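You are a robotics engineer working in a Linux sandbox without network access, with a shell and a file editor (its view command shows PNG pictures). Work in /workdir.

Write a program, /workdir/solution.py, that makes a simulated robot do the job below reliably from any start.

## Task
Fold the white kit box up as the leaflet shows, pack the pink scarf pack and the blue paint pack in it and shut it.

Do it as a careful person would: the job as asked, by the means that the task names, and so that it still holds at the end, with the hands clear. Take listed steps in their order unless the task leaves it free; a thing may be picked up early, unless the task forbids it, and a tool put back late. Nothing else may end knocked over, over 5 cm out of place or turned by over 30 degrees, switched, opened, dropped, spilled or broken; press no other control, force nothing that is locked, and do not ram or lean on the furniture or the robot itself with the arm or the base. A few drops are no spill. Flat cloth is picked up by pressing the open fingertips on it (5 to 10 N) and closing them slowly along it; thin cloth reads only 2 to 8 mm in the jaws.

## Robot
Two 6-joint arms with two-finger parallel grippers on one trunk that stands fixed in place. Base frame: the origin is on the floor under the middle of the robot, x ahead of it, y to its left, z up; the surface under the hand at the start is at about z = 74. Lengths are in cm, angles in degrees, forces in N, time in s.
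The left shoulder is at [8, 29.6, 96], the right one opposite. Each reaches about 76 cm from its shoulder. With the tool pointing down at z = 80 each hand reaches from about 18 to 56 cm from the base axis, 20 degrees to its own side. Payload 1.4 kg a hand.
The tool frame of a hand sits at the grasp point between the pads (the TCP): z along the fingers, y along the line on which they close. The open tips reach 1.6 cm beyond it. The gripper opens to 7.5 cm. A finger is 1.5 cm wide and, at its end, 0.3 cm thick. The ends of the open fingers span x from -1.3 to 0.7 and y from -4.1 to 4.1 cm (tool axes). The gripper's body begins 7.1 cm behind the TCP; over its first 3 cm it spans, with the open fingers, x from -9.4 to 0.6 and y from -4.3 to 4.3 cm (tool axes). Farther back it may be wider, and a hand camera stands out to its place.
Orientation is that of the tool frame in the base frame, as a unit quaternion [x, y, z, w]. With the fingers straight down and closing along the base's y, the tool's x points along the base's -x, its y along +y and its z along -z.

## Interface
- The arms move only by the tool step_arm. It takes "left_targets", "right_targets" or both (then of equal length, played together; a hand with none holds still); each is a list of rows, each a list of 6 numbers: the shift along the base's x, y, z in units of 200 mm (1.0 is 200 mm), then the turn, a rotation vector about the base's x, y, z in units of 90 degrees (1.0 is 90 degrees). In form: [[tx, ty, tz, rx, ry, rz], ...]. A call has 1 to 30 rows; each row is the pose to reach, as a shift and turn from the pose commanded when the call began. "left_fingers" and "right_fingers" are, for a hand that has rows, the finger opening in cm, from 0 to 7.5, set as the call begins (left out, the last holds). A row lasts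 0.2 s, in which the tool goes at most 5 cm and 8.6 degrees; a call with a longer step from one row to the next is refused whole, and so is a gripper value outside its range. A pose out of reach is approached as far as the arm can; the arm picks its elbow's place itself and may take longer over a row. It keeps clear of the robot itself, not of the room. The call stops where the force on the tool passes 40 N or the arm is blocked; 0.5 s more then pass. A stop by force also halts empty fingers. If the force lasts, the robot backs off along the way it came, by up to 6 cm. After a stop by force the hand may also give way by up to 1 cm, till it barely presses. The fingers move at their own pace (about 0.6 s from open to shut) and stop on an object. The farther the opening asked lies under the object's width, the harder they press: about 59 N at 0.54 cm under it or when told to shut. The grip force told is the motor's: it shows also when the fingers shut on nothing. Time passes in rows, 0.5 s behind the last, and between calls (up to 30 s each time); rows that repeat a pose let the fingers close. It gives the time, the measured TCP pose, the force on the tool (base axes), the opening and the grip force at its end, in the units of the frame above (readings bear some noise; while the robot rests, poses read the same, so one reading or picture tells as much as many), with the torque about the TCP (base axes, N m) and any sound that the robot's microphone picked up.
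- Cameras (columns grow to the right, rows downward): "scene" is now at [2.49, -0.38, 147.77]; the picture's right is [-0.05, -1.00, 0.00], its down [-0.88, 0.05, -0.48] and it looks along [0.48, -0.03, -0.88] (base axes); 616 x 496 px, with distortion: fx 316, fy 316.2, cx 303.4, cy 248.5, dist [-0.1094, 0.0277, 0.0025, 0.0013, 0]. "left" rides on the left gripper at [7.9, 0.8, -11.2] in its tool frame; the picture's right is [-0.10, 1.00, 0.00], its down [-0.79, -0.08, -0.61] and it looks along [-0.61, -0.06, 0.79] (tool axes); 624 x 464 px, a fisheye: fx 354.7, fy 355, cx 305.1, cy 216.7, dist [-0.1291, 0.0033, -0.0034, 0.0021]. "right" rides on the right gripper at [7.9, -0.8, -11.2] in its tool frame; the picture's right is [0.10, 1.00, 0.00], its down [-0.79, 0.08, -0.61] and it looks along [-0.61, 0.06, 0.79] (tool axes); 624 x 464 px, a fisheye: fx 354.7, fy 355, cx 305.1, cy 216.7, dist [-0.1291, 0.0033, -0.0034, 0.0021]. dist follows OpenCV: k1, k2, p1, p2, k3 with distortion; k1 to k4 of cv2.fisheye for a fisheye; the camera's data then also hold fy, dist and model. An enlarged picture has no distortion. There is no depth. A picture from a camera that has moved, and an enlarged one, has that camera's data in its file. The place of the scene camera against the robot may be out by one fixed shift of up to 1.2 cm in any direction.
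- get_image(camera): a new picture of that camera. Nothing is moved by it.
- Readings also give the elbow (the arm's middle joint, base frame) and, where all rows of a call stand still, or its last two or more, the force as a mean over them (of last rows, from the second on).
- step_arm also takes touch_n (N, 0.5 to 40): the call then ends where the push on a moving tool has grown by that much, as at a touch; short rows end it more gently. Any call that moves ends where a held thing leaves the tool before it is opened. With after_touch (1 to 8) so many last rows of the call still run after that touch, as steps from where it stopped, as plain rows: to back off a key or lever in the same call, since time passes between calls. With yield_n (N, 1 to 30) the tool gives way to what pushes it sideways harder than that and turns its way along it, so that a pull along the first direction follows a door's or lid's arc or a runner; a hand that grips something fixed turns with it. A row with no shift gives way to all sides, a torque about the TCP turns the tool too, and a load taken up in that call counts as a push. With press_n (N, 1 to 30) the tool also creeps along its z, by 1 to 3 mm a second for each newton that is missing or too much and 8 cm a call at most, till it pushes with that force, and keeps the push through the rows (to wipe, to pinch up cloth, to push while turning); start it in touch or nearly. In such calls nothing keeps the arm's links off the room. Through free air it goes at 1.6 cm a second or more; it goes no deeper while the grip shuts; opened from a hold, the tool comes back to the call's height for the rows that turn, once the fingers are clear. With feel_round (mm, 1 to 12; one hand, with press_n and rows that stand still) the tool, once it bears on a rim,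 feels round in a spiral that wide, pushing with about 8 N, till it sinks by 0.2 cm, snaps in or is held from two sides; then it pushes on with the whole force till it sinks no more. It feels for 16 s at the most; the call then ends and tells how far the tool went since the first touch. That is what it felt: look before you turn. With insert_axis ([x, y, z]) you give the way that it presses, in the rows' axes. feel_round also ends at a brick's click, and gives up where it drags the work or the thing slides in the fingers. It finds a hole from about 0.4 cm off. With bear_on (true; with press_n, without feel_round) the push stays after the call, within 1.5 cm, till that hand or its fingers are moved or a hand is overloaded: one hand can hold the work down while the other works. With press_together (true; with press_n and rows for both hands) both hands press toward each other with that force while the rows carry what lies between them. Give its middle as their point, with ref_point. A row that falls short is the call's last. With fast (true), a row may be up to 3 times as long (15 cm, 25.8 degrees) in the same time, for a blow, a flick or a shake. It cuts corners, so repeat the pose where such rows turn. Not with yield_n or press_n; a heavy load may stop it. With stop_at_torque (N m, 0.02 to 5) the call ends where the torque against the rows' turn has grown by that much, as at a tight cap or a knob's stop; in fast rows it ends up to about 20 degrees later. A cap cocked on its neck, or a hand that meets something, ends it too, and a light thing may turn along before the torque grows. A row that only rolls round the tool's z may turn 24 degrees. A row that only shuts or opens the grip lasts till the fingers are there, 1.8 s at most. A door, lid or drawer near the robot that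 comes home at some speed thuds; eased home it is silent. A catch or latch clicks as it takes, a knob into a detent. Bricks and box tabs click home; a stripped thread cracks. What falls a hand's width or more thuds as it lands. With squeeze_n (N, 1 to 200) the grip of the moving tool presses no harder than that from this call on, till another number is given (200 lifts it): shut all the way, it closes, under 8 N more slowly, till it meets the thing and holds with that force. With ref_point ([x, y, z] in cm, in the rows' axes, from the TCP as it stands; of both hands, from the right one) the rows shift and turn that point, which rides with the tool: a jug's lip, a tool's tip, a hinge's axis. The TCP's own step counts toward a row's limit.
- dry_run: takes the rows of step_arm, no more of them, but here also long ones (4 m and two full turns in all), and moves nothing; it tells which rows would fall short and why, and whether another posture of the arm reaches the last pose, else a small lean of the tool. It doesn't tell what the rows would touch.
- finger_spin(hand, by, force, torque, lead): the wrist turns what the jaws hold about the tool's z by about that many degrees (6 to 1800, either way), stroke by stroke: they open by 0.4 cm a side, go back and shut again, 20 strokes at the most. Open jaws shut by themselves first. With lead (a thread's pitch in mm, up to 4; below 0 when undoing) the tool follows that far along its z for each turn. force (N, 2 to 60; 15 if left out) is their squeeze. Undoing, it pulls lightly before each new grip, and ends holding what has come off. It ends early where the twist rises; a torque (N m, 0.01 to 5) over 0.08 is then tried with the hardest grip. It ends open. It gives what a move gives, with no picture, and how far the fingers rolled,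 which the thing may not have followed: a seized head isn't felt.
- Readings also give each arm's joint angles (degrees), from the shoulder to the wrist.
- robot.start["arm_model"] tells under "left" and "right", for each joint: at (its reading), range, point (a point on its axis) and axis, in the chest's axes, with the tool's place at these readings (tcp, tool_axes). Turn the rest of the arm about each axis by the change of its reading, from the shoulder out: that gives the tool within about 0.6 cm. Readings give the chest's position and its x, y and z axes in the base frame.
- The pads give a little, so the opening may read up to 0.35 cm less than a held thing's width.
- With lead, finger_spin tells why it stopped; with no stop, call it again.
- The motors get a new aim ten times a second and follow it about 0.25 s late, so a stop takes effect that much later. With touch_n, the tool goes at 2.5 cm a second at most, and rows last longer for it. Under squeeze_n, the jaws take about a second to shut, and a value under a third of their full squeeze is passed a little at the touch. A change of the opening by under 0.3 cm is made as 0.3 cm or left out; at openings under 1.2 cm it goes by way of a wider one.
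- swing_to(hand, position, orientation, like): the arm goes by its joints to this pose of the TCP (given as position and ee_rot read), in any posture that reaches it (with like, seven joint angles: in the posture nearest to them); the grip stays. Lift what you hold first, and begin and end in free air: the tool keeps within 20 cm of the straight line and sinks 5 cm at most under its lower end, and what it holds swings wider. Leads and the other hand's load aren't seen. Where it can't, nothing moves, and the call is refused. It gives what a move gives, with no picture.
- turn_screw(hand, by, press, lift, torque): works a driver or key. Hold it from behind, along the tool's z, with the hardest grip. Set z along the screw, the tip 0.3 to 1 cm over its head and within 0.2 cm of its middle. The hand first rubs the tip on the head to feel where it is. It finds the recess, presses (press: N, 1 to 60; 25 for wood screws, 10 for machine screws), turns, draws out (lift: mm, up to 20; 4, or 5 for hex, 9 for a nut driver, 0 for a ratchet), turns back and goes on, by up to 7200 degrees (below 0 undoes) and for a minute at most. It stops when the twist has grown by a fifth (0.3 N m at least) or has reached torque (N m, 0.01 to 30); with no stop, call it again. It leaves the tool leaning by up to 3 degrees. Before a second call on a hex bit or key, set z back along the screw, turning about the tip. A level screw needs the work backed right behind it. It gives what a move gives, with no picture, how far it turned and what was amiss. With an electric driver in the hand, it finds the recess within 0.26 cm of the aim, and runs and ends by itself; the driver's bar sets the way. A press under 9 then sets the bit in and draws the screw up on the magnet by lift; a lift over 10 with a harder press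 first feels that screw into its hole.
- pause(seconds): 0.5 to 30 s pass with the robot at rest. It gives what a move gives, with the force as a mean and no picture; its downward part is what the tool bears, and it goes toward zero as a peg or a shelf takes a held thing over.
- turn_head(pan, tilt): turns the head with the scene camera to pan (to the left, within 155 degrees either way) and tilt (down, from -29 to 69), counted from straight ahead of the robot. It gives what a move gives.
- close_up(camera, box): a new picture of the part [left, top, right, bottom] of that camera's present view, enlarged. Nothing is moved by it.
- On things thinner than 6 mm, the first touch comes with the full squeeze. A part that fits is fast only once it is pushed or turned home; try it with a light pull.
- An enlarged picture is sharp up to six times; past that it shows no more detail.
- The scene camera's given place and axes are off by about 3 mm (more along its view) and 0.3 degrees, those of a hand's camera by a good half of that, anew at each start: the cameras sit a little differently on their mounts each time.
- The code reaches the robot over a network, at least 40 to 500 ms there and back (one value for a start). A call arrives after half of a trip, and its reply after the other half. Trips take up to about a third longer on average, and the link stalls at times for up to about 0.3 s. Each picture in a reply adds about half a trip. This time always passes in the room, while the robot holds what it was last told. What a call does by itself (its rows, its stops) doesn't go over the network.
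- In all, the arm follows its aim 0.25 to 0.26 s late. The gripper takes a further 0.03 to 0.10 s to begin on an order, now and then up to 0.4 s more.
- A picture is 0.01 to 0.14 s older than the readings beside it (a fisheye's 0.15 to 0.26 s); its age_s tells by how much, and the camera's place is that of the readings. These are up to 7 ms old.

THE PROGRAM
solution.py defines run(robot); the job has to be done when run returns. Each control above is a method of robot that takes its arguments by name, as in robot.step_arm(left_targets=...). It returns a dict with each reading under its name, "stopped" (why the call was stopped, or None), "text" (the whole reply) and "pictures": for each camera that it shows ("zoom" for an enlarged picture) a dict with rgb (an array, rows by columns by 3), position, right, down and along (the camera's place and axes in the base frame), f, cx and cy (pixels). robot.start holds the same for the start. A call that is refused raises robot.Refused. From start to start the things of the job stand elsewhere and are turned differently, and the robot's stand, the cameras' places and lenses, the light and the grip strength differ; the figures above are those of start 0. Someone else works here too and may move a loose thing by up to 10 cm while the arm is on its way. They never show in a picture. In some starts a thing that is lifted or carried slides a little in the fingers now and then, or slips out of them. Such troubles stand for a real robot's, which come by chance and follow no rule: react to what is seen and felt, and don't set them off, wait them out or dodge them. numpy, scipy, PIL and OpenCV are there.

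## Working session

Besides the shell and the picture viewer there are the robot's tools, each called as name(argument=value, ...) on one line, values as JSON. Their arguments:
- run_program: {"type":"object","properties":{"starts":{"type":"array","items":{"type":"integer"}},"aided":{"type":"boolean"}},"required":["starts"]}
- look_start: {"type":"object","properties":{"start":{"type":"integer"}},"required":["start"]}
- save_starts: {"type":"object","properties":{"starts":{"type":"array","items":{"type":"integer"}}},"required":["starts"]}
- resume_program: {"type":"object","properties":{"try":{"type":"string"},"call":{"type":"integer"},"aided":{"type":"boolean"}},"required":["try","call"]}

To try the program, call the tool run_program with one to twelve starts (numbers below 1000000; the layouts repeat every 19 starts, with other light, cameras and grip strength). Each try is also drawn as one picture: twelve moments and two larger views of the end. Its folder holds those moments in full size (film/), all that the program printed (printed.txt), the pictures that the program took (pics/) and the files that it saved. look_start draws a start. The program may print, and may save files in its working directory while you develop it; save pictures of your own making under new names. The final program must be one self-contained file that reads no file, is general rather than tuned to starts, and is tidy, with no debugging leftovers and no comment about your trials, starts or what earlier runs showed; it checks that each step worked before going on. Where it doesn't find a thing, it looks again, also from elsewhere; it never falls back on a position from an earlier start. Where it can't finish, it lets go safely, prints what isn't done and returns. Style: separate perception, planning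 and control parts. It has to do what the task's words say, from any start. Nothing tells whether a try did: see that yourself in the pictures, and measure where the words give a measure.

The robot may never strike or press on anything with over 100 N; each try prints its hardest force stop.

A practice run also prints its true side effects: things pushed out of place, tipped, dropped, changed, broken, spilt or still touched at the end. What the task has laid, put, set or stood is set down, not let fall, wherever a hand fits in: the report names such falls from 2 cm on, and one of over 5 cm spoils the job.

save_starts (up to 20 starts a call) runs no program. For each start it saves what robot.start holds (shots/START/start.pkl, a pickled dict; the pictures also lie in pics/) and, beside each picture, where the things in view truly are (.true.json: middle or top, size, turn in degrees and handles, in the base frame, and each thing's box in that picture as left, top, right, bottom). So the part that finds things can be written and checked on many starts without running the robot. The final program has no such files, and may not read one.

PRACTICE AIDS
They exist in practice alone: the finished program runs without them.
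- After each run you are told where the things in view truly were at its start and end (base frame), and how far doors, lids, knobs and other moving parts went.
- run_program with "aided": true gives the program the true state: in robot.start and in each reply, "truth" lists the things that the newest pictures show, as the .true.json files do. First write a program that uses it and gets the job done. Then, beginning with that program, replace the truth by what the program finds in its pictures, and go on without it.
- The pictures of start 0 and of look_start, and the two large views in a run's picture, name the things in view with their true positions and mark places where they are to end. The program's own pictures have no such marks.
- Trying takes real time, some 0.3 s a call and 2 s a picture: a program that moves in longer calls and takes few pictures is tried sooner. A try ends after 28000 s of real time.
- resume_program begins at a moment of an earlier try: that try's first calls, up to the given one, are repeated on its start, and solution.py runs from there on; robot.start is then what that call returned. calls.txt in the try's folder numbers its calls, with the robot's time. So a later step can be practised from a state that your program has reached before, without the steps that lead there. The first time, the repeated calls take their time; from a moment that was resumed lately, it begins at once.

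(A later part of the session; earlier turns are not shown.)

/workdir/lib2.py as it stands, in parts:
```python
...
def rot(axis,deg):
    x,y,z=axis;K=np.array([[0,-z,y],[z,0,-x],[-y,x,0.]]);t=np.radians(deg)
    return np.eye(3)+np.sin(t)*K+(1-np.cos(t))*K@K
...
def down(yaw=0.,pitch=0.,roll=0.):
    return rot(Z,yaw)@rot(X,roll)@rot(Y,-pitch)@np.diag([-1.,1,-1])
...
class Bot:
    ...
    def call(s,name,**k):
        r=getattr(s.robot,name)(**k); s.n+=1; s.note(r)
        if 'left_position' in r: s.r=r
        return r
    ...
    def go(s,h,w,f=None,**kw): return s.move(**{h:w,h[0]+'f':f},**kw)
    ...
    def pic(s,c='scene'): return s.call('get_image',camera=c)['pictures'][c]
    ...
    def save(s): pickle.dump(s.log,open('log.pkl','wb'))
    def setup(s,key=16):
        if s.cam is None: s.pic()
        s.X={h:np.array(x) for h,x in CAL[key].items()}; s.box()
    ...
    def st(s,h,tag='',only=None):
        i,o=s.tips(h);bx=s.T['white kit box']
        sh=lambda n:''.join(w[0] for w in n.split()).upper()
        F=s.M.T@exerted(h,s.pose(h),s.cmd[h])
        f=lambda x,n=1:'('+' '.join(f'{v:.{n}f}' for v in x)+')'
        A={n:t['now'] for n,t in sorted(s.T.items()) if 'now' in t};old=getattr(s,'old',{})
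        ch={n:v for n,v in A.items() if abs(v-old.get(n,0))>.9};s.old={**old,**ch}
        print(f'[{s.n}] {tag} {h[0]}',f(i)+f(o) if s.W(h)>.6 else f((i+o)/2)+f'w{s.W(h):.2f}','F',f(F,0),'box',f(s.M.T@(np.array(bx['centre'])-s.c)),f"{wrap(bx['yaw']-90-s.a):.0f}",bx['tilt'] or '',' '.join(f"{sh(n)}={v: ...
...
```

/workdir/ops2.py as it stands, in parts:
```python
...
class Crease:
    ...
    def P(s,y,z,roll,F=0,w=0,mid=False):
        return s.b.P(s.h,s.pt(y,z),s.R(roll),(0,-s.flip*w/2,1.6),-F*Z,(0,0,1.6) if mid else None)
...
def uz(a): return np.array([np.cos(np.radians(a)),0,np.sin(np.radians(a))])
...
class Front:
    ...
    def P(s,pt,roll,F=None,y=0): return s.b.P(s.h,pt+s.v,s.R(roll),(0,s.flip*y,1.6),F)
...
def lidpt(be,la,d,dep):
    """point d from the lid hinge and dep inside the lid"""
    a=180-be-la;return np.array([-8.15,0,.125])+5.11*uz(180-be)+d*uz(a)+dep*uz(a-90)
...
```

```bash
cd /workdir; cat ops2.py
```

```text
def lost(v): return float(np.nan_to_num(v,nan=-50).min())
def hold_plan(b,h,spots,avoid=None,P=None):
    best=None;P=box_points(b.angles()) if P is None else P
    opts=list(itertools.product((-20,-10,0,15,30),(-50,-40,-30,-15,0,15,30,40,50),range(-105,106,15)))
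    cost=np.array([.15*(abs(p-10)+abs(r))+.02*abs(s) for p,r,s in opts])
    for pt in spots:
        pt=np.r_[pt,.25][:3];w=b.B(*pt);az=np.degrees(np.arctan2(w[1]-30*SIGN[h],w[0]-6))-b.a
        L=np.array([down(az,p,r)@rot(Z,s) for p,r,s in opts]);tip=pt+0*L[:,0];R=b.M@L
        q,q9=[ik(h,b.B(*pt)+z*Z-R@TIP,R) for z in (0,8)]
        v=np.minimum(np.minimum(ease(h,q),ease(h,q9)),10*np.minimum(hand_gap(tip,L,0,P),hand_gap(tip+3*Z,L,0,P)))
        ok=v>0
        if avoid is not None: v[ok]=np.minimum(v[ok],np.nan_to_num(4*arm_gap(spheres(h,q[ok])[:,None],avoid).min(-1),nan=-50))
        t=np.minimum(v,12)*2+np.minimum(v,25)*.5-cost;i=t.argmax()
        if best is None or t[i]>best[0]: best=t[i],pt,L[i],opts[i],v[i]
    print('hold',h,round(best[4]),best[1],best[3]);return best[1:3]
def hold(b,h,pt,L,F=12):
    b.travel(h,b.P(h,(*pt[:2],9),L),0)
    b.go(h,[b.P(h,pt+.8*Z,L),b.P(h,pt-.25*Z,L)],step=2)
    b.go(h,b.P(h,b.tips(h)[0],L,F=-F*Z),step=1);b.st(h,'hold')
def unhold(b,h,along=False):
    b.go(h,b.pose(h),step=1);b.rel(h,-9*b.cmd[h][1][:,2] if along else 9*Z)
def clear(b,h):
    if np.linalg.norm(b.cmd[OTHER[h]][0]-PARK[OTHER[h]][0])>1: b.park(OTHER[h])
CREASE={'right side':((0,8.65),90,4.98),'left side':((0,-8.65),-90,4.98),'inner wall':((13.93,0),0,4.83),
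        'right lid wing':((-22,8.2),90,4.17),'left lid wing':((-22,-8.2),-90,4.17),'lid flap':((-28.56,0),180,4.17)}
class Crease:
    def __init__(s,b,name,hands=('left','right'),shift=0):
        s.b=b;s.name=name;o,a,s.L=CREASE[name];s.e=heading(a);s.t=np.cross(s.e,Z);s.a=a;best=None;b.box()
        for h,s.flip,s.pitch in itertools.product(hands,(1,-1),range(-20,36,5)):
            s.o=np.r_[o,0.]-shift*s.flip*s.t
            v=min(25,ease(h,b.Q(h,[(s.pt(y,z),s.R(r)) for y,z,r in ((2,0,0),(2,7,0),(2,2.5,45),(-2,2,45),(0,7,30))])).min())-abs(s.pitch)*.3
            if best is None or v>best[0]: best=v,h,s.flip,s.pitch,s.o
        s.v,s.h,s.flip,s.pitch,s.o=best;print(name,best)
    def pt(s,y,z): return s.o+y*s.e+z*Z
    def R(s,roll): return rot(s.t,roll)@down(s.a-90*s.flip,s.pitch)
    def P(s,y,z,roll,F=0,w=0,mid=False):
        return s.b.P(s.h,s.pt(y,z),s.R(roll),(0,-s.flip*w/2,1.6),-F*Z,(0,0,1.6) if mid else None)
    def inner(s): return (s.b.tips(s.h)[s.flip<0]-s.o)@s.e
    def now(s): return s.b.ang(s.name)+(s.b.ang('wall top') if s.name=='inner wall' else 0)
    def seat(s,d,sq,press):
        b,h=s.b,s.h;b.box();L=s.L*np.cos(np.radians(s.now()));W=min(7.4,L+d+1)
        clear(b,h);b.travel(h,s.P(-d-.2,7,0,0,W),W,floor=6.5)
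        b.go(h,[s.P(-d-.2,1,0,0,W),s.P(-d-.2,.2,-1,press,W,True)],step=2)
        b.go(h,s.P(-d,.2,-1,press,L+d+.1,True),0,squeeze_n=sq,hold=7);b.st(h,'seat')
    def lift(s,d=1.4,sq=14,press=18,top=48,turn=12):
        b,h=s.b,s.h;s.seat(d,sq,press);y=s.inner();w=b.W(h)
        b.go(h,[s.P(y,.2,t,press,w-t/80) for t in np.linspace(0,top,int(top/turn)+1)[1:]],turn=25,step=10,fast=True);b.st(h,'rolled')
        b.go(h,s.P(y,.3,top,4,7.4),7.4,hold=1)
        b.go(h,[s.P(y-.5,3,top*.8,0,7.4),s.P(y-1,7,0,0,7.4)]);b.st(h,'done')
    def pinch(s,d=.4):
        b,h=s.b,s.h;th=np.radians(s.now());s.seat(d,10,8);dep=s.L*np.sin(th)
        b.go(h,[s.P(s.L/2*np.cos(t),.2+s.L*np.sin(t)-dep,0,2) for t in np.linspace(th,np.pi/2,4)[1:]],0,squeeze_n=50,hold=3);b.st(h,'pinch')
        return s.L-dep
    def overfold(s,top=54,wait=20):
        b,h=s.b,s.h;r=s.pinch()
        arc=lambda t:s.P(-r*np.sin(np.radians(t)),.125+r*np.cos(np.radians(t)),t,2)
        b.go(h,[arc(t) for t in np.linspace(0,top,8)]);b.st(h,'over')
        b.call('pause',seconds=wait)
        b.go(h,[arc(t) for t in np.linspace(top,0,8)])
        b.go(h,b.cmd[h],2.5,hold=2)
        b.go(h,s.P(.2,8,0));b.st(h,'done')
    def fold(s,goal=78):
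        for k in range(6):
            if s.now()>goal: break
            s.lift() if s.now()<25 else s.overfold()
class Ear:
    def __init__(s,b,su,sv,goal=150,hands=('left','right')):
        s.b=b;s.su=su;s.sv=sv;b.box();best=None
        s.side='right side' if sv>0 else 'left side';s.name=s.side.split()[0]+(' front ear' if su>0 else ' back ear');s.wall=b.ang(s.side);s.now=b.ang(s.name)
        for h,s.flip,s.pitch,s.lead,s.top in itertools.product(hands,(1,-1),(-15,0,15,30),(0,20,40),range(goal,70,-20)):
            if s.flip<0 and s.pitch<0 or s.top<s.now+60 and s.top<goal: continue
            v=ease(h,b.Q(h,s.poses())).min()
            v=min(v,8)*4+min(v,20)*.3-.1*abs(s.pitch)-.15*s.lead-2*(s.flip<0)+.3*s.top
            if best is None or v>best[0]: best=v,h,s.flip,s.pitch,s.lead,s.top
        v,s.h,s.flip,s.pitch,s.lead,s.top=best;print(s.name,best[1:],ease(s.h,b.Q(s.h,s.poses())).min().round())
    def rest(s): return max(.67*s.top-8,min(s.now+s.lead,s.top))
    def poses(s): return [s.at(s.now+s.lead,4.5),s.at(s.rest(),4.5)]+[s.at(t) for t in np.linspace(s.now+s.lead,s.top,6)]
    def at(s,t,up=0,wall=None):
        """flip>0: gripper body toward the ear's free end"""
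        W=rot(X,s.sv*((s.wall if wall is None else wall)-90));az=(0 if s.su>0 else 180)-s.su*s.sv*t
        r,z=(3.4,2.4) if s.flip>0 else (4.4,2.8)
        return np.array([s.su*7.82,s.sv*8.65,.125])+W@(r*heading(az)+z*Z)+up*Z,W@down(az+90*(1-s.flip),s.pitch)
    def fold(s,wait=10):
        b,h=s.b,s.h;t0=s.now+s.lead
        first=lambda up:b.P(h,s.at(s.now+s.lead/2,up)[0],s.at(t0)[1])
        b.travel(h,first(4.5),4+s.lead/13,floor=6.5)
        b.go(h,first(0),step=2)
        b.go(h,b.P(h,*s.at(t0)),0,squeeze_n=40,hold=6);b.st(h,'pinch')
        b.go(h,[b.P(h,*s.at(t,wall=s.wall+(90-s.wall)*min(1,t/90))) for t in np.linspace(t0,s.top,10)]);b.st(h,'over')
        b.call('pause',seconds=wait)
        b.go(h,[b.P(h,*s.at(t)) for t in np.linspace(s.top,s.rest(),5)])
        b.go(h,b.cmd[h],3,hold=2)
        b.go(h,b.P(h,*s.at(s.rest(),4.5)));b.st(h,'done')
def ear(b,su,sv,goal=150,given=None):
    for k in range(3):
        e=Ear(b,su,sv,goal);o=OTHER[e.h]
        spots=[(u,v) for u in (-26,-21,-16,-1,2,12,16) for v in ((-2,2) if -10<u<10 else (-6,0,6)) if np.hypot(u-su*7.8,v-sv*8.6)>12 and (u<-15 or su<0 or u<10)]
        H=hold_plan(b,o,given or spots,spheres(e.h,b.Q(e.h,e.poses())))
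        clear(b,o);hold(b,o,*H)
        e.fold();b.park(e.h);unhold(b,o);b.park(o)
        if e.top==goal: break
def carry(b,goal,sides=(1,-1)):
    b.box();c0,a0=b.c.copy(),b.a;c1=np.r_[goal[:2],TABLE];best=None
    def world(pt,L,t):
        M=rot(Z,a0+(goal[2]-a0)*t);return c0+(c1-c0)*t+M@pt-M@L@TIP,M@L
    for h,sv,u,flip,pitch in itertools.product(SIGN,sides,(-4,0,4),(0,180),(-15,0,15,30)):
        W=rot(X,sv*(b.ang('right side' if sv>0 else 'left side')-90));pt=np.array([u,sv*8.65,.125])+W@[0,0,2.6];L=W@down(flip,pitch)
        w=[world(pt+up*Z,L,t) for t,up in ((0,5),(0,0),(.5,0),(1,0),(1,5))]
        v=min(25,ease(h,ik(h,np.array([x[0] for x in w]),np.array([x[1] for x in w]))).min())-.1*abs(pitch)-.2*abs(u)
        if best is None or v>best[0]: best=v,h,pt,L
    v,h,pt,L=best;print('carry',v,h,pt)
    clear(b,h);b.travel(h,b.aim(h,*world(pt+5*Z,L,0)),3.5,floor=6.5)
    b.go(h,b.aim(h,*world(pt,L,0)),step=2)
    b.go(h,b.cmd[h],0,squeeze_n=40,hold=5)
    b.go(h,[b.aim(h,*world(pt+.2*Z,L,t)) for t in np.linspace(0,1,6)]+[b.aim(h,*world(pt,L,1))],step=1.5,turn=3)
    b.go(h,b.cmd[h],3,hold=2)
    b.go(h,b.aim(h,*world(pt+5*Z,L,1)));b.box();print('carried',b.c,b.a)
def uz(a): return np.array([np.cos(np.radians(a)),0,np.sin(np.radians(a))])
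def ridge(al): return np.array([8.15,0,.125])+5.11*uz(al)
def face(al,psi,r):
    """point on the outer face of the inner wall, r from the first top hinge"""
    b1=min(psi,al+90);return ridge(al)+.67*uz(b1)+(r-.67)*uz(psi)+.125*uz(psi-90)
class Front:
    def __init__(s,b,flip=1,pitch=0,h='left'): s.b=b;s.flip=flip;s.pitch=pitch;s.h=h;s.v=2.*flip*Y
    def R(s,roll): return rot(-Y,roll)@down(-90*s.flip,s.pitch)
    def P(s,pt,roll,F=None,y=0): return s.b.P(s.h,pt+s.v,s.R(roll),(0,s.flip*y,1.6),F)
    def state(s): a=s.b.ang('front wall');return a,a+s.b.ang('wall top')+s.b.ang('inner wall')
    def grab(s,tilt=35,W=3):
        b,h=s.b,s.h;b.box();al,psi=s.state();E=ridge(al)+5.5*uz(psi)
        t=np.array([E[0]-max(0,E[2]-.8)*np.tan(np.radians(tilt))+.1,0,.35]);d=uz(90-tilt)
        b.travel(h,s.P(t+7*d+.4*X,-tilt,y=W/2),W,floor=5)
        b.go(h,[s.P(t+2*d+.4*X,-tilt,y=W/2),s.P(t+.4*X,-tilt,y=W/2),s.P(t-.4*X,-tilt,-X,y=W/2)],step=1.5);b.st(h,'under')
        r=np.linalg.norm(t-.4*X-ridge(al))
        b.go(h,[s.P(ridge(al)+r*uz(a),-tilt,y=W/2*(1-k)) for k,a in zip((.3,.7,1),np.linspace(10,90-tilt,3))],0,squeeze_n=40,hold=4);b.st(h,'pinched')
        s.r=r;return r
    def lead(s,path,tag,F=None):
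        s.b.go(s.h,[s.P(ridge(a)+s.r*uz(p),p-90,F) for a,p in path],step=2);s.b.st(s.h,tag)
    def push(s,al,psi,W=6,r=4.,tilt=-15,last=240,N=5):
        b,h=s.b,s.h;b.box();y=-W/2-.15
        def at(a,p,F=1,gap=0,y=y):
            n=uz(p-90);roll=np.interp(p,(100,170),(tilt,0));pull=np.interp(p,(170,225),(0,3))
            return s.P(face(a,p,r)+gap*n,roll,F*(-np.interp(p,(110,160),(2.5,N))*n+pull*uz(p)),y)
        b.travel(h,s.P(face(al,psi,r)+[1.5,0,5],tilt,y=y),W)
        b.go(h,[at(al,psi,0,1.2),at(al,psi,0)],step=2)
        p0=min(psi+92-al,175)
        b.go(h,[at(al+(90-al)*k,psi+(p0-psi)*k,k) for k in (.3,.6,1)],step=1.5);b.st(h,'up')
        b.go(h,[at(90,p) for p in np.linspace(p0,180,4)],step=1.5);b.st(h,'180')
        b.go(h,[at(90,p) for p in np.linspace(180,last,6)],step=1);b.st(h,'deep')
        z=b.tips(h)[0][2]
        b.go(h,s.P(np.array([7.8,0,z]),0,-4*Z),0,squeeze_n=12,hold=8);b.st(h,'shut')
        z=b.tips(h)[0][2]
        b.go(h,s.P(np.array([7.8,0,z]),0),0,squeeze_n=30,hold=3);b.st(h,'30')
        b.go(h,s.P(np.array([7.8,0,z]),0),0,squeeze_n=200,hold=3);b.st(h,'60')
        b.go(h,s.P(np.array([7.8,0,z]),0,-10*Z),hold=3);b.st(h,'down')
        b.go(h,s.P(np.array([7.8,0,z]),0),3,hold=2);b.rel(h,7*Z);b.st(h,'done')
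def pk(b,n):
    t=b.T[n];print(n,t['centre'],t['yaw'],t['tilt']);return np.array(t['centre']),t['yaw'],t['size']
def drag(b,n,goal,F=5):
    c,yaw,size=pk(b,n);best=None
    for h,d,p,s in itertools.product(SIGN,(-4,0,4),range(0,65,5),(0,)):
        pt=c+d*heading(yaw)+size[2]/2*Z;g=np.r_[goal,pt[2]];az=lambda x:np.degrees(np.arctan2(x[1]-30*SIGN[h],x[0]-6))
        w=[(pt+5*Z,down(az(pt),p)),(pt,down(az(pt),p)),(g,down(az(pt),p))]
        v=min(12,min(ease(h,ik(h,a-R@TIP,R)) for a,R in w))-.05*p-.3*np.linalg.norm(pt-g)
        if best is None or v>best[0]: best=v,h,pt,g,w[0][1],p,d
    v,h,pt,g,R,p,d=best;print('drag',v,h,p,d)
    A=lambda x,F=None:b.aim(h,x-R@TIP,R,F)
    clear(b,h);b.travel(h,A(pt+5*Z),0,floor=6.5)
    b.go(h,A(pt+.6*Z),step=2);b.go(h,A(pt+.3*Z,-F*Z),step=.7);b.st(h,'press')
    b.go(h,[A(pt+(g-pt)*k+.3*Z,-F*Z+2*unit(g-pt)) for k in np.linspace(0,1,6)],step=1.5);b.st(h,'dragged')
    b.go(h,A(g+5*Z));b.park(h);b.pic();pk(b,n)
def put(b,n,slots,sq=10):
    b.box();c,yaw,size=pk(b,n);best=None;P=box_points(b.angles())
    for h,fl,pitch,d,(su,sv,sa),f2 in itertools.product(SIGN,(0,180),range(-10,50,5),(-3,0,3),slots,(0,180)):
        R=down(yaw+fl,pitch);tip=c+d*heading(yaw+fl);tip[2]=TABLE+.45+.7*np.sin(np.radians(abs(pitch)))
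        L=down(sa+f2,pitch);t2=np.array([su,sv,tip[2]-TABLE+.25])+d*heading(sa+f2)
        v=min(ease(h,ik(h,tip+z*Z-R@TIP,R)) for z in (0,6));v=min(v,ease(h,b.Q(h,[(t2,L),(t2+7*Z,L)])).min())
        if v<3: continue
        v=min(v,15*hand_gap(t2,L,size[1]+1.2,P))
        sc=min(v,10)*3-.1*abs(pitch)-abs(d)
        if best is None or sc>best[0]: best=sc,v,h,pitch,d,tip,R,t2,L,(su,sv,sa)
    sc,v,h,pitch,d,tip,R,t2,L,slot=best;print('put',v,h,pitch,d,slot)
    A=lambda x:b.aim(h,x-R@TIP,R)
    clear(b,h);b.travel(h,A(tip+6*Z),7.4,floor=6)
    b.go(h,A(tip),step=2);b.go(h,A(tip),0,squeeze_n=sq,hold=7);print('grip',b.W(h),b.r[h+'_gripper_force'])
    b.go(h,A(tip+6.5*Z),step=2);pk(b,n)
    b.travel(h,b.P(h,t2+6.5*Z,L),floor=6);b.st(h,'over')
    b.go(h,b.P(h,t2,L),step=1.5);b.st(h,'down');pk(b,n)
    b.go(h,b.cmd[h],size[1]+1.2,hold=2);b.go(h,b.P(h,t2+7*Z,L),step=2);b.park(h);b.pic()
    print(b.M.T@(pk(b,n)[0]-b.c));return slot
def stride(L,A,s,th):
    """roll and opening with the inner tip A inside the crease and the outer pad on the flap"""
    t=np.radians(th);n=.125*np.array([np.sin(t),-np.cos(t)])+[A,-.125];d=np.array([np.cos(t),np.sin(t)])
    e=L*d+n;w=np.sqrt(max(e@e-s*s,.01));roll=np.degrees(np.arctan2(e[1],e[0])-np.arctan2(s,w))
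    if th>90+roll: e=(L-s)*d+n;w=np.linalg.norm(e);roll=np.degrees(np.arctan2(e[1],e[0]))
    return roll,w
def astride(c,top,A,s=1.8,F=10,wait=10,step=12,verbose=True):
    b,h=c.b,c.h;b.box();th=c.now();roll,w=stride(c.L,A,s,th);W=min(7.4,w+.8);print('astride',th,roll,w)
    clear(b,h);b.travel(h,c.P(-A,7,roll*.5,0,W),W,floor=6.5)
    b.go(h,[c.P(-A,1,roll,0,W),c.P(-A,.25,roll,F,W)],step=2);b.st(h,'down')
    for t in np.linspace(th,top,int((top-th)/step)+2)[1:]:
        roll,w=stride(c.L,A,s,t);b.go(h,c.P(-A,.25,roll,F,w),w-.1,squeeze_n=25)
        if verbose: b.st(h,f'{t:.0f}')
    b.call('pause',seconds=wait);b.st(h,'held')
    for t in np.linspace(top,.67*top-11,4)[1:]:
        roll,w=stride(c.L,A,s,t);b.go(h,c.P(-A,.25,roll,F/2,w),min(7.4,w+.3))
    b.go(h,c.P(-A,.5,roll,0,w+1),min(7.4,w+1));b.go(h,c.P(-A,7,roll*.5,0,w+1));b.st(h,'done')

def lidpt(be,la,d,dep):
    """point d from the lid hinge and dep inside the lid"""
    a=180-be-la;return np.array([-8.15,0,.125])+5.11*uz(180-be)+d*uz(a)+dep*uz(a-90)
def raise_lid(b,h='right',sv=-1,sq=10,p0=30,top=92):
    b.box();d,dep=11.3,2.9;v=sv*(8.2+dep*np.cos(np.radians(b.ang('left lid wing' if sv<0 else 'right lid wing'))))*Y
    at=np.array([0,0,.7])
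    def P(be,la=0,up=0,pitch=None): 
        L=down(0,p0*(1-be/top) if pitch is None else pitch);return b.P(h,lidpt(be,la,d,dep)+v-up*L[:,2],L,at)
    path=[(lidpt(be,0,d,dep)+v,down(0,p0*(1-be/top))) for be in np.linspace(0,top,6)]
    o=OTHER[h];H=hold_plan(b,o,[(3,y,2.05) for y in (-3,0,3)],spheres(h,b.Q(h,path)),np.r_[box_points(b.angles()),box_points({**b.angles(),'back wall':90,'lid':15})])
    hold(b,o,*H,F=8)
    b.travel(h,P(0,0,5),2.5,floor=6.5);b.go(h,P(0),step=2);b.go(h,P(0),0,squeeze_n=sq,hold=6);b.st(h,'pinch')
    for a0,a1 in ((0,30),(30,60),(60,top)):
        b.go(h,[P(be,min(be/2,8)) for be in np.linspace(a0,a1,4)[1:]],step=2);b.st(h,'up')
    b.call('pause',seconds=10)
    pe=0
    b.go(h,[P(be,8*(be-50)/42,pitch=pe) for be in np.linspace(top,50,5)[1:]],step=2);b.st(h,'back')
    b.go(h,b.cmd[h],2,hold=2);b.st(h,'open');b.go(h,P(50,0,6,pe));b.st(h,'off')
def fold2(c,goal):
    for k in range(8):
        th=c.now()
        if th>goal-6: break
        if th<26: c.lift();continue
        s=min(1.5,c.L*np.sin(np.radians(th)));A=max(a for a in np.arange(1.5,c.L+.5,.1) if stride(c.L,a,s,th)[1]<6.9)
        top=max(t for t in np.arange(th,(goal+11)/.67+6,2) if all(stride(c.L,A,s,x)[0]<42 for x in np.arange(th,t+1,2)))
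        print('A',A,'top',top);astride(c,top,A,s,wait=10 if top>140 else 2,verbose=False)
def stride(L,A,r,th):
    def vec(r,th): t=np.radians(th);return r*np.array([np.cos(t),np.sin(t)])+.125*np.array([np.sin(t),-np.cos(t)])+[A,-.125]
    tip=vec(r,max(th,122));roll=np.degrees(np.arctan2(tip[1],tip[0]))
    if th>=122: return roll,np.linalg.norm(tip)
    roll=np.interp(th,(72,122),(8,roll));return roll,vec(L,th)@heading(roll)[:2]
def fold2(c,goal):
    for k in range(8):
        th=c.now()
        if th>goal-6: break
        if th<26: c.lift()
        elif th<60: c.overfold(32,3)
        else: astride(c,(goal+11)/.67+3,4.4,2.5,verbose=False)
def raise_lid(b,h='right',sv=-1,sq=10,p0=30,p1=20,top=75):
    b.box();d,dep=11.3,2.9;v=sv*(8.2+dep*np.cos(np.radians(b.ang('left lid wing' if sv<0 else 'right lid wing'))))*Y
    at=np.array([0,0,.7])
    def P(be,la=0,up=0,pitch=None): 
        L=down(0,p0+(p1-p0)*be/top if pitch is None else pitch);return b.P(h,lidpt(be,la,d,dep)+v-up*L[:,2],L,at)
    path=[(lidpt(be,0,d,dep)+v,down(0,p0+(p1-p0)*be/top)) for be in np.linspace(0,top,6)]
    o=OTHER[h];H=hold_plan(b,o,[(3,y,2.05) for y in (-3,0,3)],spheres(h,b.Q(h,path)),np.concatenate([box_points({**b.angles(),'back wall':90,'lid':la}) for la in (15,25,35,42)]))
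    hold(b,o,*H,F=9)
    b.travel(h,P(0,0,5),2.5,floor=6.5);b.go(h,P(0),step=2);b.go(h,P(0),0,squeeze_n=sq,hold=6);b.st(h,'pinch')
    b.go(h,[P(be,min(be/2,10)) for be in np.linspace(0,top,10)[1:]],step=2);b.st(h,'up')
    b.call('pause',seconds=10);r=.67*top-11
    b.go(h,[P(be,10*(be-r)/(top-r),pitch=p1) for be in np.linspace(top,r,5)[1:]],step=2);b.st(h,'back')
    b.go(h,b.cmd[h],2,hold=2);b.st(h,'open');b.go(h,P(r,0,6,p1));b.st(h,'off')
def close_lid(b,h='right',flip=1,lean=32):
    b.box();be,la=b.ang('back wall'),b.ang('lid');L=rot(-Y,lean)@down(90*flip);z=L[:,2];n=np.cross(z,Y)
    print('n',n);v=0*Y
    def hook(be,la,gap=0,up=0): return b.P(h,lidpt(be,la,15.4,-.1)+v+(2.5-up)*z-(.55+gap)*n,L)
    def tip(be,la,d=12.9,R=0,N=0): return b.P(h,lidpt(be,la,d,-.35)+v,L,F=-R*uz(180-be-la)+N*uz(90-be-la))
    b.travel(h,hook(be,la,1.5,6),0);b.go(h,[hook(be,la,1.5),hook(be,la)],step=2);b.st(h,'hook')
    b.go(h,[hook(be+(58-be)*k,la+(8-la)*k) for k in (.5,1)],step=1.5);b.st(h,'ramp')
    b.go(h,[tip(x,10,R=1) for x in (65,72,80)],step=1.5);b.st(h,'up')
    b.go(h,[tip(*x,R=1,N=1) for x in [(88,12),(90,20),(90,30),(90,42)]],step=1.5);b.st(h,'over');b.call('pause',seconds=10);print('MARK',b.n)
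    o=OTHER[h];unhold(b,o,True);b.park(o);b.st(h,'alone')
    for path in ([(88,50)],[(86,62),(84,72)],[(84,78),(84,84)],[(86,88),(90,90)]):
        b.go(h,[tip(*x,R=2*np.sin(np.radians(sum(x))),N=1) for x in path],step=1.5);b.st(h,str(path[-1]))
    for N in (4,8,14):
        b.go(h,tip(90,90,N=N),step=1);b.st(h,f'N{N}')
    b.call('pause',seconds=10)
    b.go(h,tip(90,90),step=1);b.rel(h,3*Z,step=1);b.st(h,'up3');b.rel(h,6*Z,step=1);b.st(h,'up9');b.park(h);b.st(h,'parked')
```

```bash
cd /workdir; ls runs | tail -5; ls runs/049_start16 runs/049_start16/*/ | head -60; cat runs/049_start16/printed.txt | tail -40; ls pics | tail -50; tail -20 solution.py
```

```text
045_start16
046_start16
047_start16
048_start16
049_start16
runs/049_start16:
calls.txt
film
film.png
log.pkl
pics
printed.txt
solution.py

runs/049_start16/film/:
00_1039s.png
01_1039s.png
02_1039s.png
03_1039s.png
04_1039s.png
05_1039s.png
06_1039s.png
07_1095s.png
08_1095s.png
09_1095s.png
10_1126s.png
11_1126s.png

runs/049_start16/pics/:
553_scene.json
553_scene.png
554_scene.json
554_scene.png
588_zoom.json
588_zoom.png
hold left 6 [3.   3.   2.05] (0, -40, 0)
[4] hold l (3.2 3.0 1.9)w0.00 F (-0 -0 -8) box (0.0 0.0 0.1) -0  FW=90 IW=85 LBE=81 LLW=88 LS=90 LF=97 RBE=81 RFE=90 RLW=84 RS=90 WT=94
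[7] pinch r (-24.2 -8.2 2.3)w0.26 F (0 -0 -1) box (0.0 0.1 0.1) -0  LLW=90
[8] up r (-12.9 -8.5 14.7)w0.29 F (3 1 1) box (0.2 0.0 0.7) 1 4 BW=28 IW=90 LBE=83 LLW=87 L=37 LF=99 RBE=83 WT=89
[10] back r (-19.5 -8.3 10.5)w0.29 F (-1 -0 1) box (0.3 0.2 0.3) -0 1 BW=18 LLW=90 L=18 LF=98
[11] open r (-19.8 -9.1 10.4)(-19.8 -7.1 10.5) F (-1 -0 1) box (0.4 0.2 0.1) -0  BW=11 LLW=88 L=12
[12] off r (-21.8 -9.1 16.1)(-21.8 -7.1 16.1) F (-0 -0 1) box (0.4 0.2 0.1) -0  
n [ 0.88 -0.    0.47]
[14] hook r (-26.6 0.2 4.7)w0.00 F (-1 -0 1) box (0.0 0.0 0.1) -0  
[15] ramp r (-17.0 0.2 15.6)w0.00 F (0 0 0) box (0.0 0.0 0.3) -0 1 BW=34 L=35 RBE=84
[16] up r (-10.3 0.1 17.4)w0.00 F (1 0 -1) box (0.0 0.0 0.3) -0 1 BW=55 L=37 RBE=87
[17] over r (-0.3 0.2 14.8)w0.00 F (0 0 -2) box (0.0 -0.1 0.1) -0  BW=90 L=39 RBE=90
MARK 18
[21] alone r (-0.3 0.2 14.8)w0.00 F (0 0 -2) box (0.0 -0.1 0.1) -0  LBE=90
[22] (88, 50) r (0.3 0.2 13.8)w0.00 F (1 0 -2) box (0.0 -0.1 0.1) -0  L=44 RLW=85
[23] (84, 72) r (2.6 0.2 10.7)w0.00 F (1 -0 -2) box (0.0 -0.1 0.1) -0  L=62 RLW=87
[24] (84, 84) r (3.6 0.2 8.2)w0.00 F (1 -0 -2) box (0.0 -0.1 0.1) -0  L=75
[25] (90, 90) r (4.1 0.2 5.3)w0.00 F (1 -0 -2) box (0.0 -0.1 0.1) -0  L=89
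[26] N4 r (4.0 0.1 4.8)w0.00 F (-0 0 -3) box (0.0 -0.1 0.1) -0  L=92
[27] N8 r (3.9 0.2 4.5)w0.00 F (-0 0 -6) box (0.0 -0.1 0.1) -0  
[28] N14 r (3.7 0.2 4.3)w0.00 F (-0 0 -12) box (0.0 -0.1 0.1) -0  
[31] up3 r (4.5 0.1 8.1)w0.00 F (-1 -0 1) box (0.0 -0.1 0.1) -0  BW=86 L=82
[32] up9 r (4.6 -0.0 14.0)w0.00 F (-1 -0 1) box (0.0 -0.1 0.1) -0  BW=84 L=68
[33] parked r (-45.0 -9.6 22.4)w0.00 F (-0 -0 1) box (0.0 -0.1 0.1) -0  
    b.box();be,la=b.ang('back wall'),b.ang('lid');L=rot(-Y,lean)@down(90*flip);z=L[:,2];n=np.cross(z,Y)
    print('n',n);v=0*Y
    def hook(be,la,gap=0,up=0): return b.P(h,lidpt(be,la,15.4,-.1)+v+(2.5-up)*z-(.55+gap)*n,L)
    def tip(be,la,d=12.9,R=0,N=0): return b.P(h,lidpt(be,la,d,-.35)+v,L,F=-R*uz(180-be-la)+N*uz(90-be-la))
    b.travel(h,hook(be,la,1.5,6),0);b.go(h,[hook(be,la,1.5),hook(be,la)],step=2);b.st(h,'hook')
    b.go(h,[hook(be+(58-be)*k,la+(8-la)*k) for k in (.5,1)],step=1.5);b.st(h,'ramp')
    b.go(h,[tip(x,10,R=1) for x in (65,72,80)],step=1.5);b.st(h,'up')
    b.go(h,[tip(*x,R=1,N=1) for x in [(88,12),(90,20),(90,30),(90,42)]],step=1.5);b.st(h,'over');b.call('pause',seconds=10);print('MARK',b.n)
    o=OTHER[h];unhold(b,o,True);b.park(o);b.st(h,'alone')
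    for path in ([(88,50)],[(86,62),(84,72)],[(84,78),(84,84)],[(86,88),(90,90)]):
        b.go(h,[tip(*x,R=2*np.sin(np.radians(sum(x))),N=1) for x in path],step=1.5);b.st(h,str(path[-1]))
    for N in (4,8,14):
        b.go(h,tip(90,90,N=N),step=1);b.st(h,f'N{N}')
    b.call('pause',seconds=10)
    b.go(h,tip(90,90),step=1);b.rel(h,3*Z,step=1);b.st(h,'up3');b.rel(h,6*Z,step=1);b.st(h,'up9');b.park(h);b.st(h,'parked')
def exp(b):
    b.setup(16);b.pic()
    raise_lid(b,sq=6,p1=15,top=65)
    close_lid(b,flip=-1,lean=28)
    b.zoom(b.B(0,0,5),50)
```

View /workdir/runs/049_start16/pics/588_zoom.png

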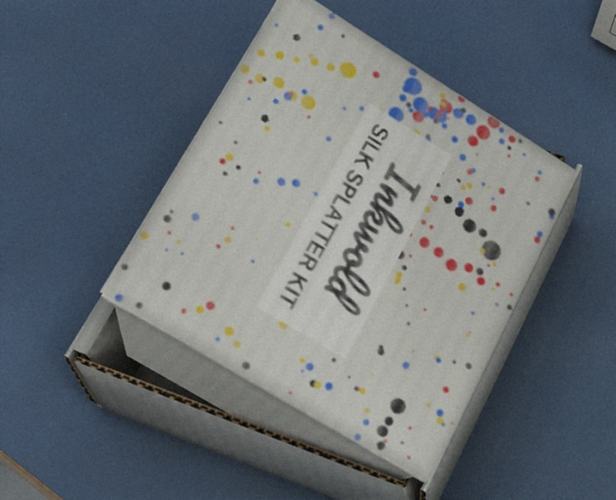

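```bash
cd /workdir; grep -l -i leaflet -r runs/*/printed.txt | head; ls -la pics start0 start0/pics; ls runs/001*/pics runs/002*/pics | head -40; python3 -c "
import pickle
L=pickle.load(open('runs/049_start16/log.pkl','rb'))
import json
for t in L[-1]['truth']: print(t)
"
```

```text
pics:
total 8
drwxr-xr-x 2 agent agent 4096 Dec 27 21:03 .
drwxr-xr-x 8 agent agent 4096 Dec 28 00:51 ..

start0:
total 12
drwxr-xr-x 3 agent agent 4096 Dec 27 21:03 .
drwxr-xr-x 8 agent agent 4096 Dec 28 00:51 ..
drwxr-xr-x 2 agent agent 4096 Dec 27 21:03 pics

start0/pics:
total 1376
drwxr-xr-x 2 agent agent   4096 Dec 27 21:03 .
drwxr-xr-x 3 agent agent   4096 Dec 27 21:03 ..
-rw-r--r-- 1 agent agent    273 Jan  1  1970 000_left.json
-rw-r--r-- 1 agent agent 456683 Jan  1  1970 000_left.png
-rw-r--r-- 1 agent agent    271 Jan  1  1970 000_right.json
-rw-r--r-- 1 agent agent 431694 Jan  1  1970 000_right.png
-rw-r--r-- 1 agent agent    274 Jan  1  1970 000_scene.json
-rw-r--r-- 1 agent agent 494100 Jan  1  1970 000_scene.png
runs/002_start13/pics:
000_left.json
000_left.png
000_right.json
000_right.png
000_scene.json
000_scene.png
003_scene.json
003_scene.png
004_zoom.json
004_zoom.png
005_zoom.json
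005_zoom.png
006_zoom.json
006_zoom.png
007_zoom.json
007_zoom.png
008_zoom.json
008_zoom.png
{'name': 'white kit box', 'centre': [42.4, 5.8, 74.1], 'size': [17.3, 16.3, 0.3], 'yaw': 150.0, 'tilt': 0, 'foot_top_z': [74.0, 74.3]}
{'name': 'pink scarf pack', 'centre': [40.5, 2.9, 75.3], 'size': [11.5, 4.8, 2.0], 'yaw': 150.0, 'tilt': 0, 'foot_top_z': [74.3, 76.3]}
{'name': 'white kit box inside', 'top': [42.3, 5.7, 74.3], 'size': [14.6, 12.6], 'yaw': 150.0}
{'name': 'blue paint pack', 'centre': [43.8, 7.8, 75.2], 'size': [11.0, 4.0, 1.8], 'yaw': 149.0, 'tilt': 0, 'foot_top_z': [74.3, 76.1]}
{'name': 'kit box leaflet', 'centre': [49.0, -30.0, 87.3], 'size': [42.0, 19.3, 26.5], 'yaw': -132.0, 'tilt': 0, 'foot_top_z': [74.0, 100.5]}
{'name': 'white kit box right front ear', 'centre': [41.3, 15.5, 76.7], 'handles': [[43.3, 14.3, 76.3]], 'moves': 'turns', 'axis': [0.01, 0.0, -1.0], 'pivot': [38.7, 16.9, 76.8], 'now': 89.6, 'shut_open': [90.0, 0.0]}
{'name': 'white kit box right lid wing', 'centre': [34.8, 9.3, 81.3], 'handles': [[35.7, 10.9, 80.5]], 'moves': 'turns', 'axis': [-0.44, -0.76, -0.47], 'pivot': [34.3, 8.2, 82.9], 'now': 87.6, 'shut_open': [90.0, 0.0]}
{'name': 'white kit box lid flap', 'centre': [45.1, 10.6, 84.5], 'handles': [[45.4, 11.1, 83.2]], 'moves': 'turns', 'axis': [-0.87, 0.5, 0.0], 'pivot': [44.8, 10.0, 86.5], 'now': 97.1, 'shut_open': [90.0, 0.0]}
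{'name': 'white kit box right side', 'centre': [34.8, 10.1, 76.7], 'moves': 'turns', 'axis': [0.5, 0.87, 0.0], 'pivot': [34.9, 10.1, 74.1], 'now': 89.5, 'shut_open': [90.0, 0.0]}
{'name': 'white kit box wall top', 'centre': [46.3, 12.6, 79.3], 'moves': 'turns', 'axis': [0.87, -0.5, 0.0], 'pivot': [46.5, 12.9, 79.2], 'now': 89.4, 'shut_open': [90.0, 0.0]}
{'name': 'white kit box front wall', 'centre': [46.4, 12.9, 76.7], 'moves': 'turns', 'axis': [0.87, -0.5, 0.0], 'pivot': [46.4, 12.9, 74.1], 'now': 89.4, 'shut_open': [90.0, 0.0]}
{'name': 'white kit box inner wall', 'centre': [46.1, 12.3, 76.7], 'handles': [[46.1, 12.2, 75.0]], 'moves': 'turns', 'axis': [0.87, -0.5, 0.0], 'pivot': [46.1, 12.3, 79.3], 'now': 89.8, 'shut_open': [90.0, 0.0]}
{'name': 'white kit box lid', 'centre': [41.4, 4.1, 82.9], 'moves': 'turns', 'axis': [-0.87, 0.5, 0.0], 'pivot': [38.0, -1.7, 79.2], 'now': 67.6, 'shut_open': [90.0, 0.0]}
{'name': 'white kit box right back ear', 'centre': [33.4, 1.9, 76.7], 'handles': [[35.3, 0.8, 76.3]], 'moves': 'turns', 'axis': [-0.01, 0.0, 1.0], 'pivot': [30.9, 3.4, 76.8], 'now': 89.2, 'shut_open': [90.0, 0.0]}
{'name': 'white kit box left back ear', 'centre': [43.5, -3.9, 76.7], 'handles': [[41.5, -2.8, 75.7]], 'moves': 'turns', 'axis': [-0.01, 0.0, -1.0], 'pivot': [46.0, -5.3, 76.8], 'now': 89.2, 'shut_open': [90.0, 0.0]}
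{'name': 'white kit box back wall', 'centre': [38.1, -1.5, 76.7], 'moves': 'turns', 'axis': [-0.87, 0.5, 0.0], 'pivot': [38.3, -1.3, 74.1], 'now': 84.1, 'shut_open': [90.0, 0.0]}ls: cannot access 'runs/001*/pics': No such file or directory
```

```bash
cd /workdir; cat tools/mont.py; python3 - <<'E'
from PIL import Image
ims=[Image.open(f'runs/002_start13/pics/00{i}_zoom.png') for i in range(4,9)]
print([i.size for i in ims])
W=Image.new('RGB',(616*3,500*2))
for k,i in enumerate(ims): W.paste(i,((k%3)*616,(k//3)*500))
W.save('/tmp/m.png')
E
```

```text
import sys
from PIL import Image, ImageDraw
def mont(files,out,cols=3,scale=1.0):
    ims=[Image.open(f).convert('RGB') for f in files]
    w=int(max(i.width for i in ims)*scale);h=int(max(i.height for i in ims)*scale)
    rows=(len(ims)+cols-1)//cols
    W=Image.new('RGB',(w*min(cols,len(ims)),h*rows))
    for j,im in enumerate(ims):
        im=im.resize((int(im.width*scale),int(im.height*scale)),Image.LANCZOS)
        ImageDraw.Draw(im).text((4,4),'/'.join(files[j].split('/')[-3:]).replace('/pics','').replace('.png',''),fill=(255,0,0))
        W.paste(im,((j%cols)*w,(j//cols)*h))
    W.save(out)
if __name__=='__main__':
    mont(sys.argv[4:],sys.argv[1],int(sys.argv[2]),float(sys.argv[3]))
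[(616, 500), (616, 500), (616, 500), (616, 500), (616, 500)]
```

View /tmp/m.png

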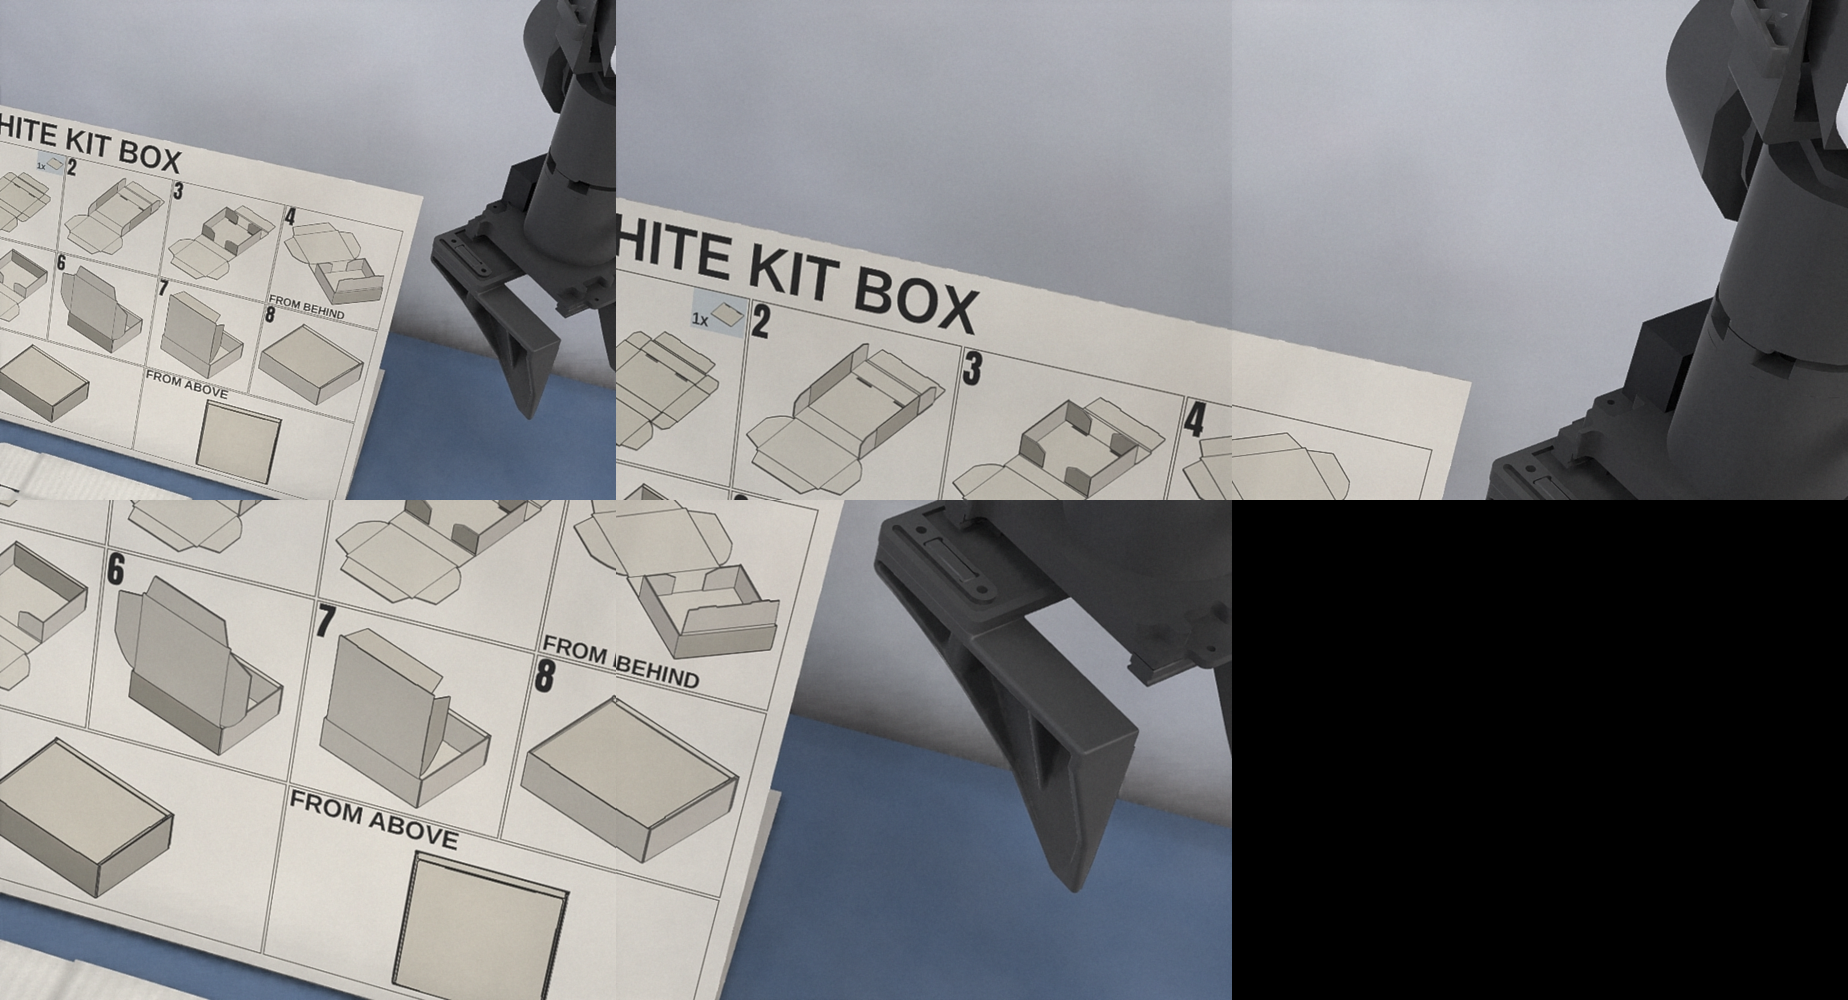

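```bash
cd /workdir; cat tools/mk.sh; tail -12 runs/049_start16/calls.txt | cut -c1-150; tools/mk.sh <<'E'
def exp(b):
    b.setup(16);h='right';L=rot(-Y,28)@down(-90)
    tip=lambda be,la,d=12.9,R=0,N=0:b.P(h,lidpt(be,la,d,-.35),L,F=-R*uz(180-be-la)+N*uz(90-be-la))
    b.st(h,'start')
    for T in (1,4,12,30):
        b.go(h,[tip(84,70),tip(86,80,R=2),tip(90,90,R=2),tip(90,90,N=8,R=2)],step=1.5);b.st(h,'down')
        for k in range(T): b.call('pause',seconds=30)
        b.go(h,tip(90,90),step=1);b.go(h,[tip(86,80),tip(84,55)],step=1);b.pic();b.st(h,f'after {T*30}')
E
```

```text
#!/bin/bash
cd /workdir; cat lib2.py ops2.py - > solution.py; python3 -m py_compile solution.py
510 1100.8 s step_arm
511 1101.8 s step_arm
512 1102.8 s step_arm
513 1103.9 s step_arm
514 1105.1 s step_arm
515 1106.7 s step_arm
516 1117.2 s pause
517 1120.0 s step_arm
518 1121.2 s step_arm
519 1122.9 s step_arm
520 1126.3 s step_arm
521 1126.4 s close_up
```

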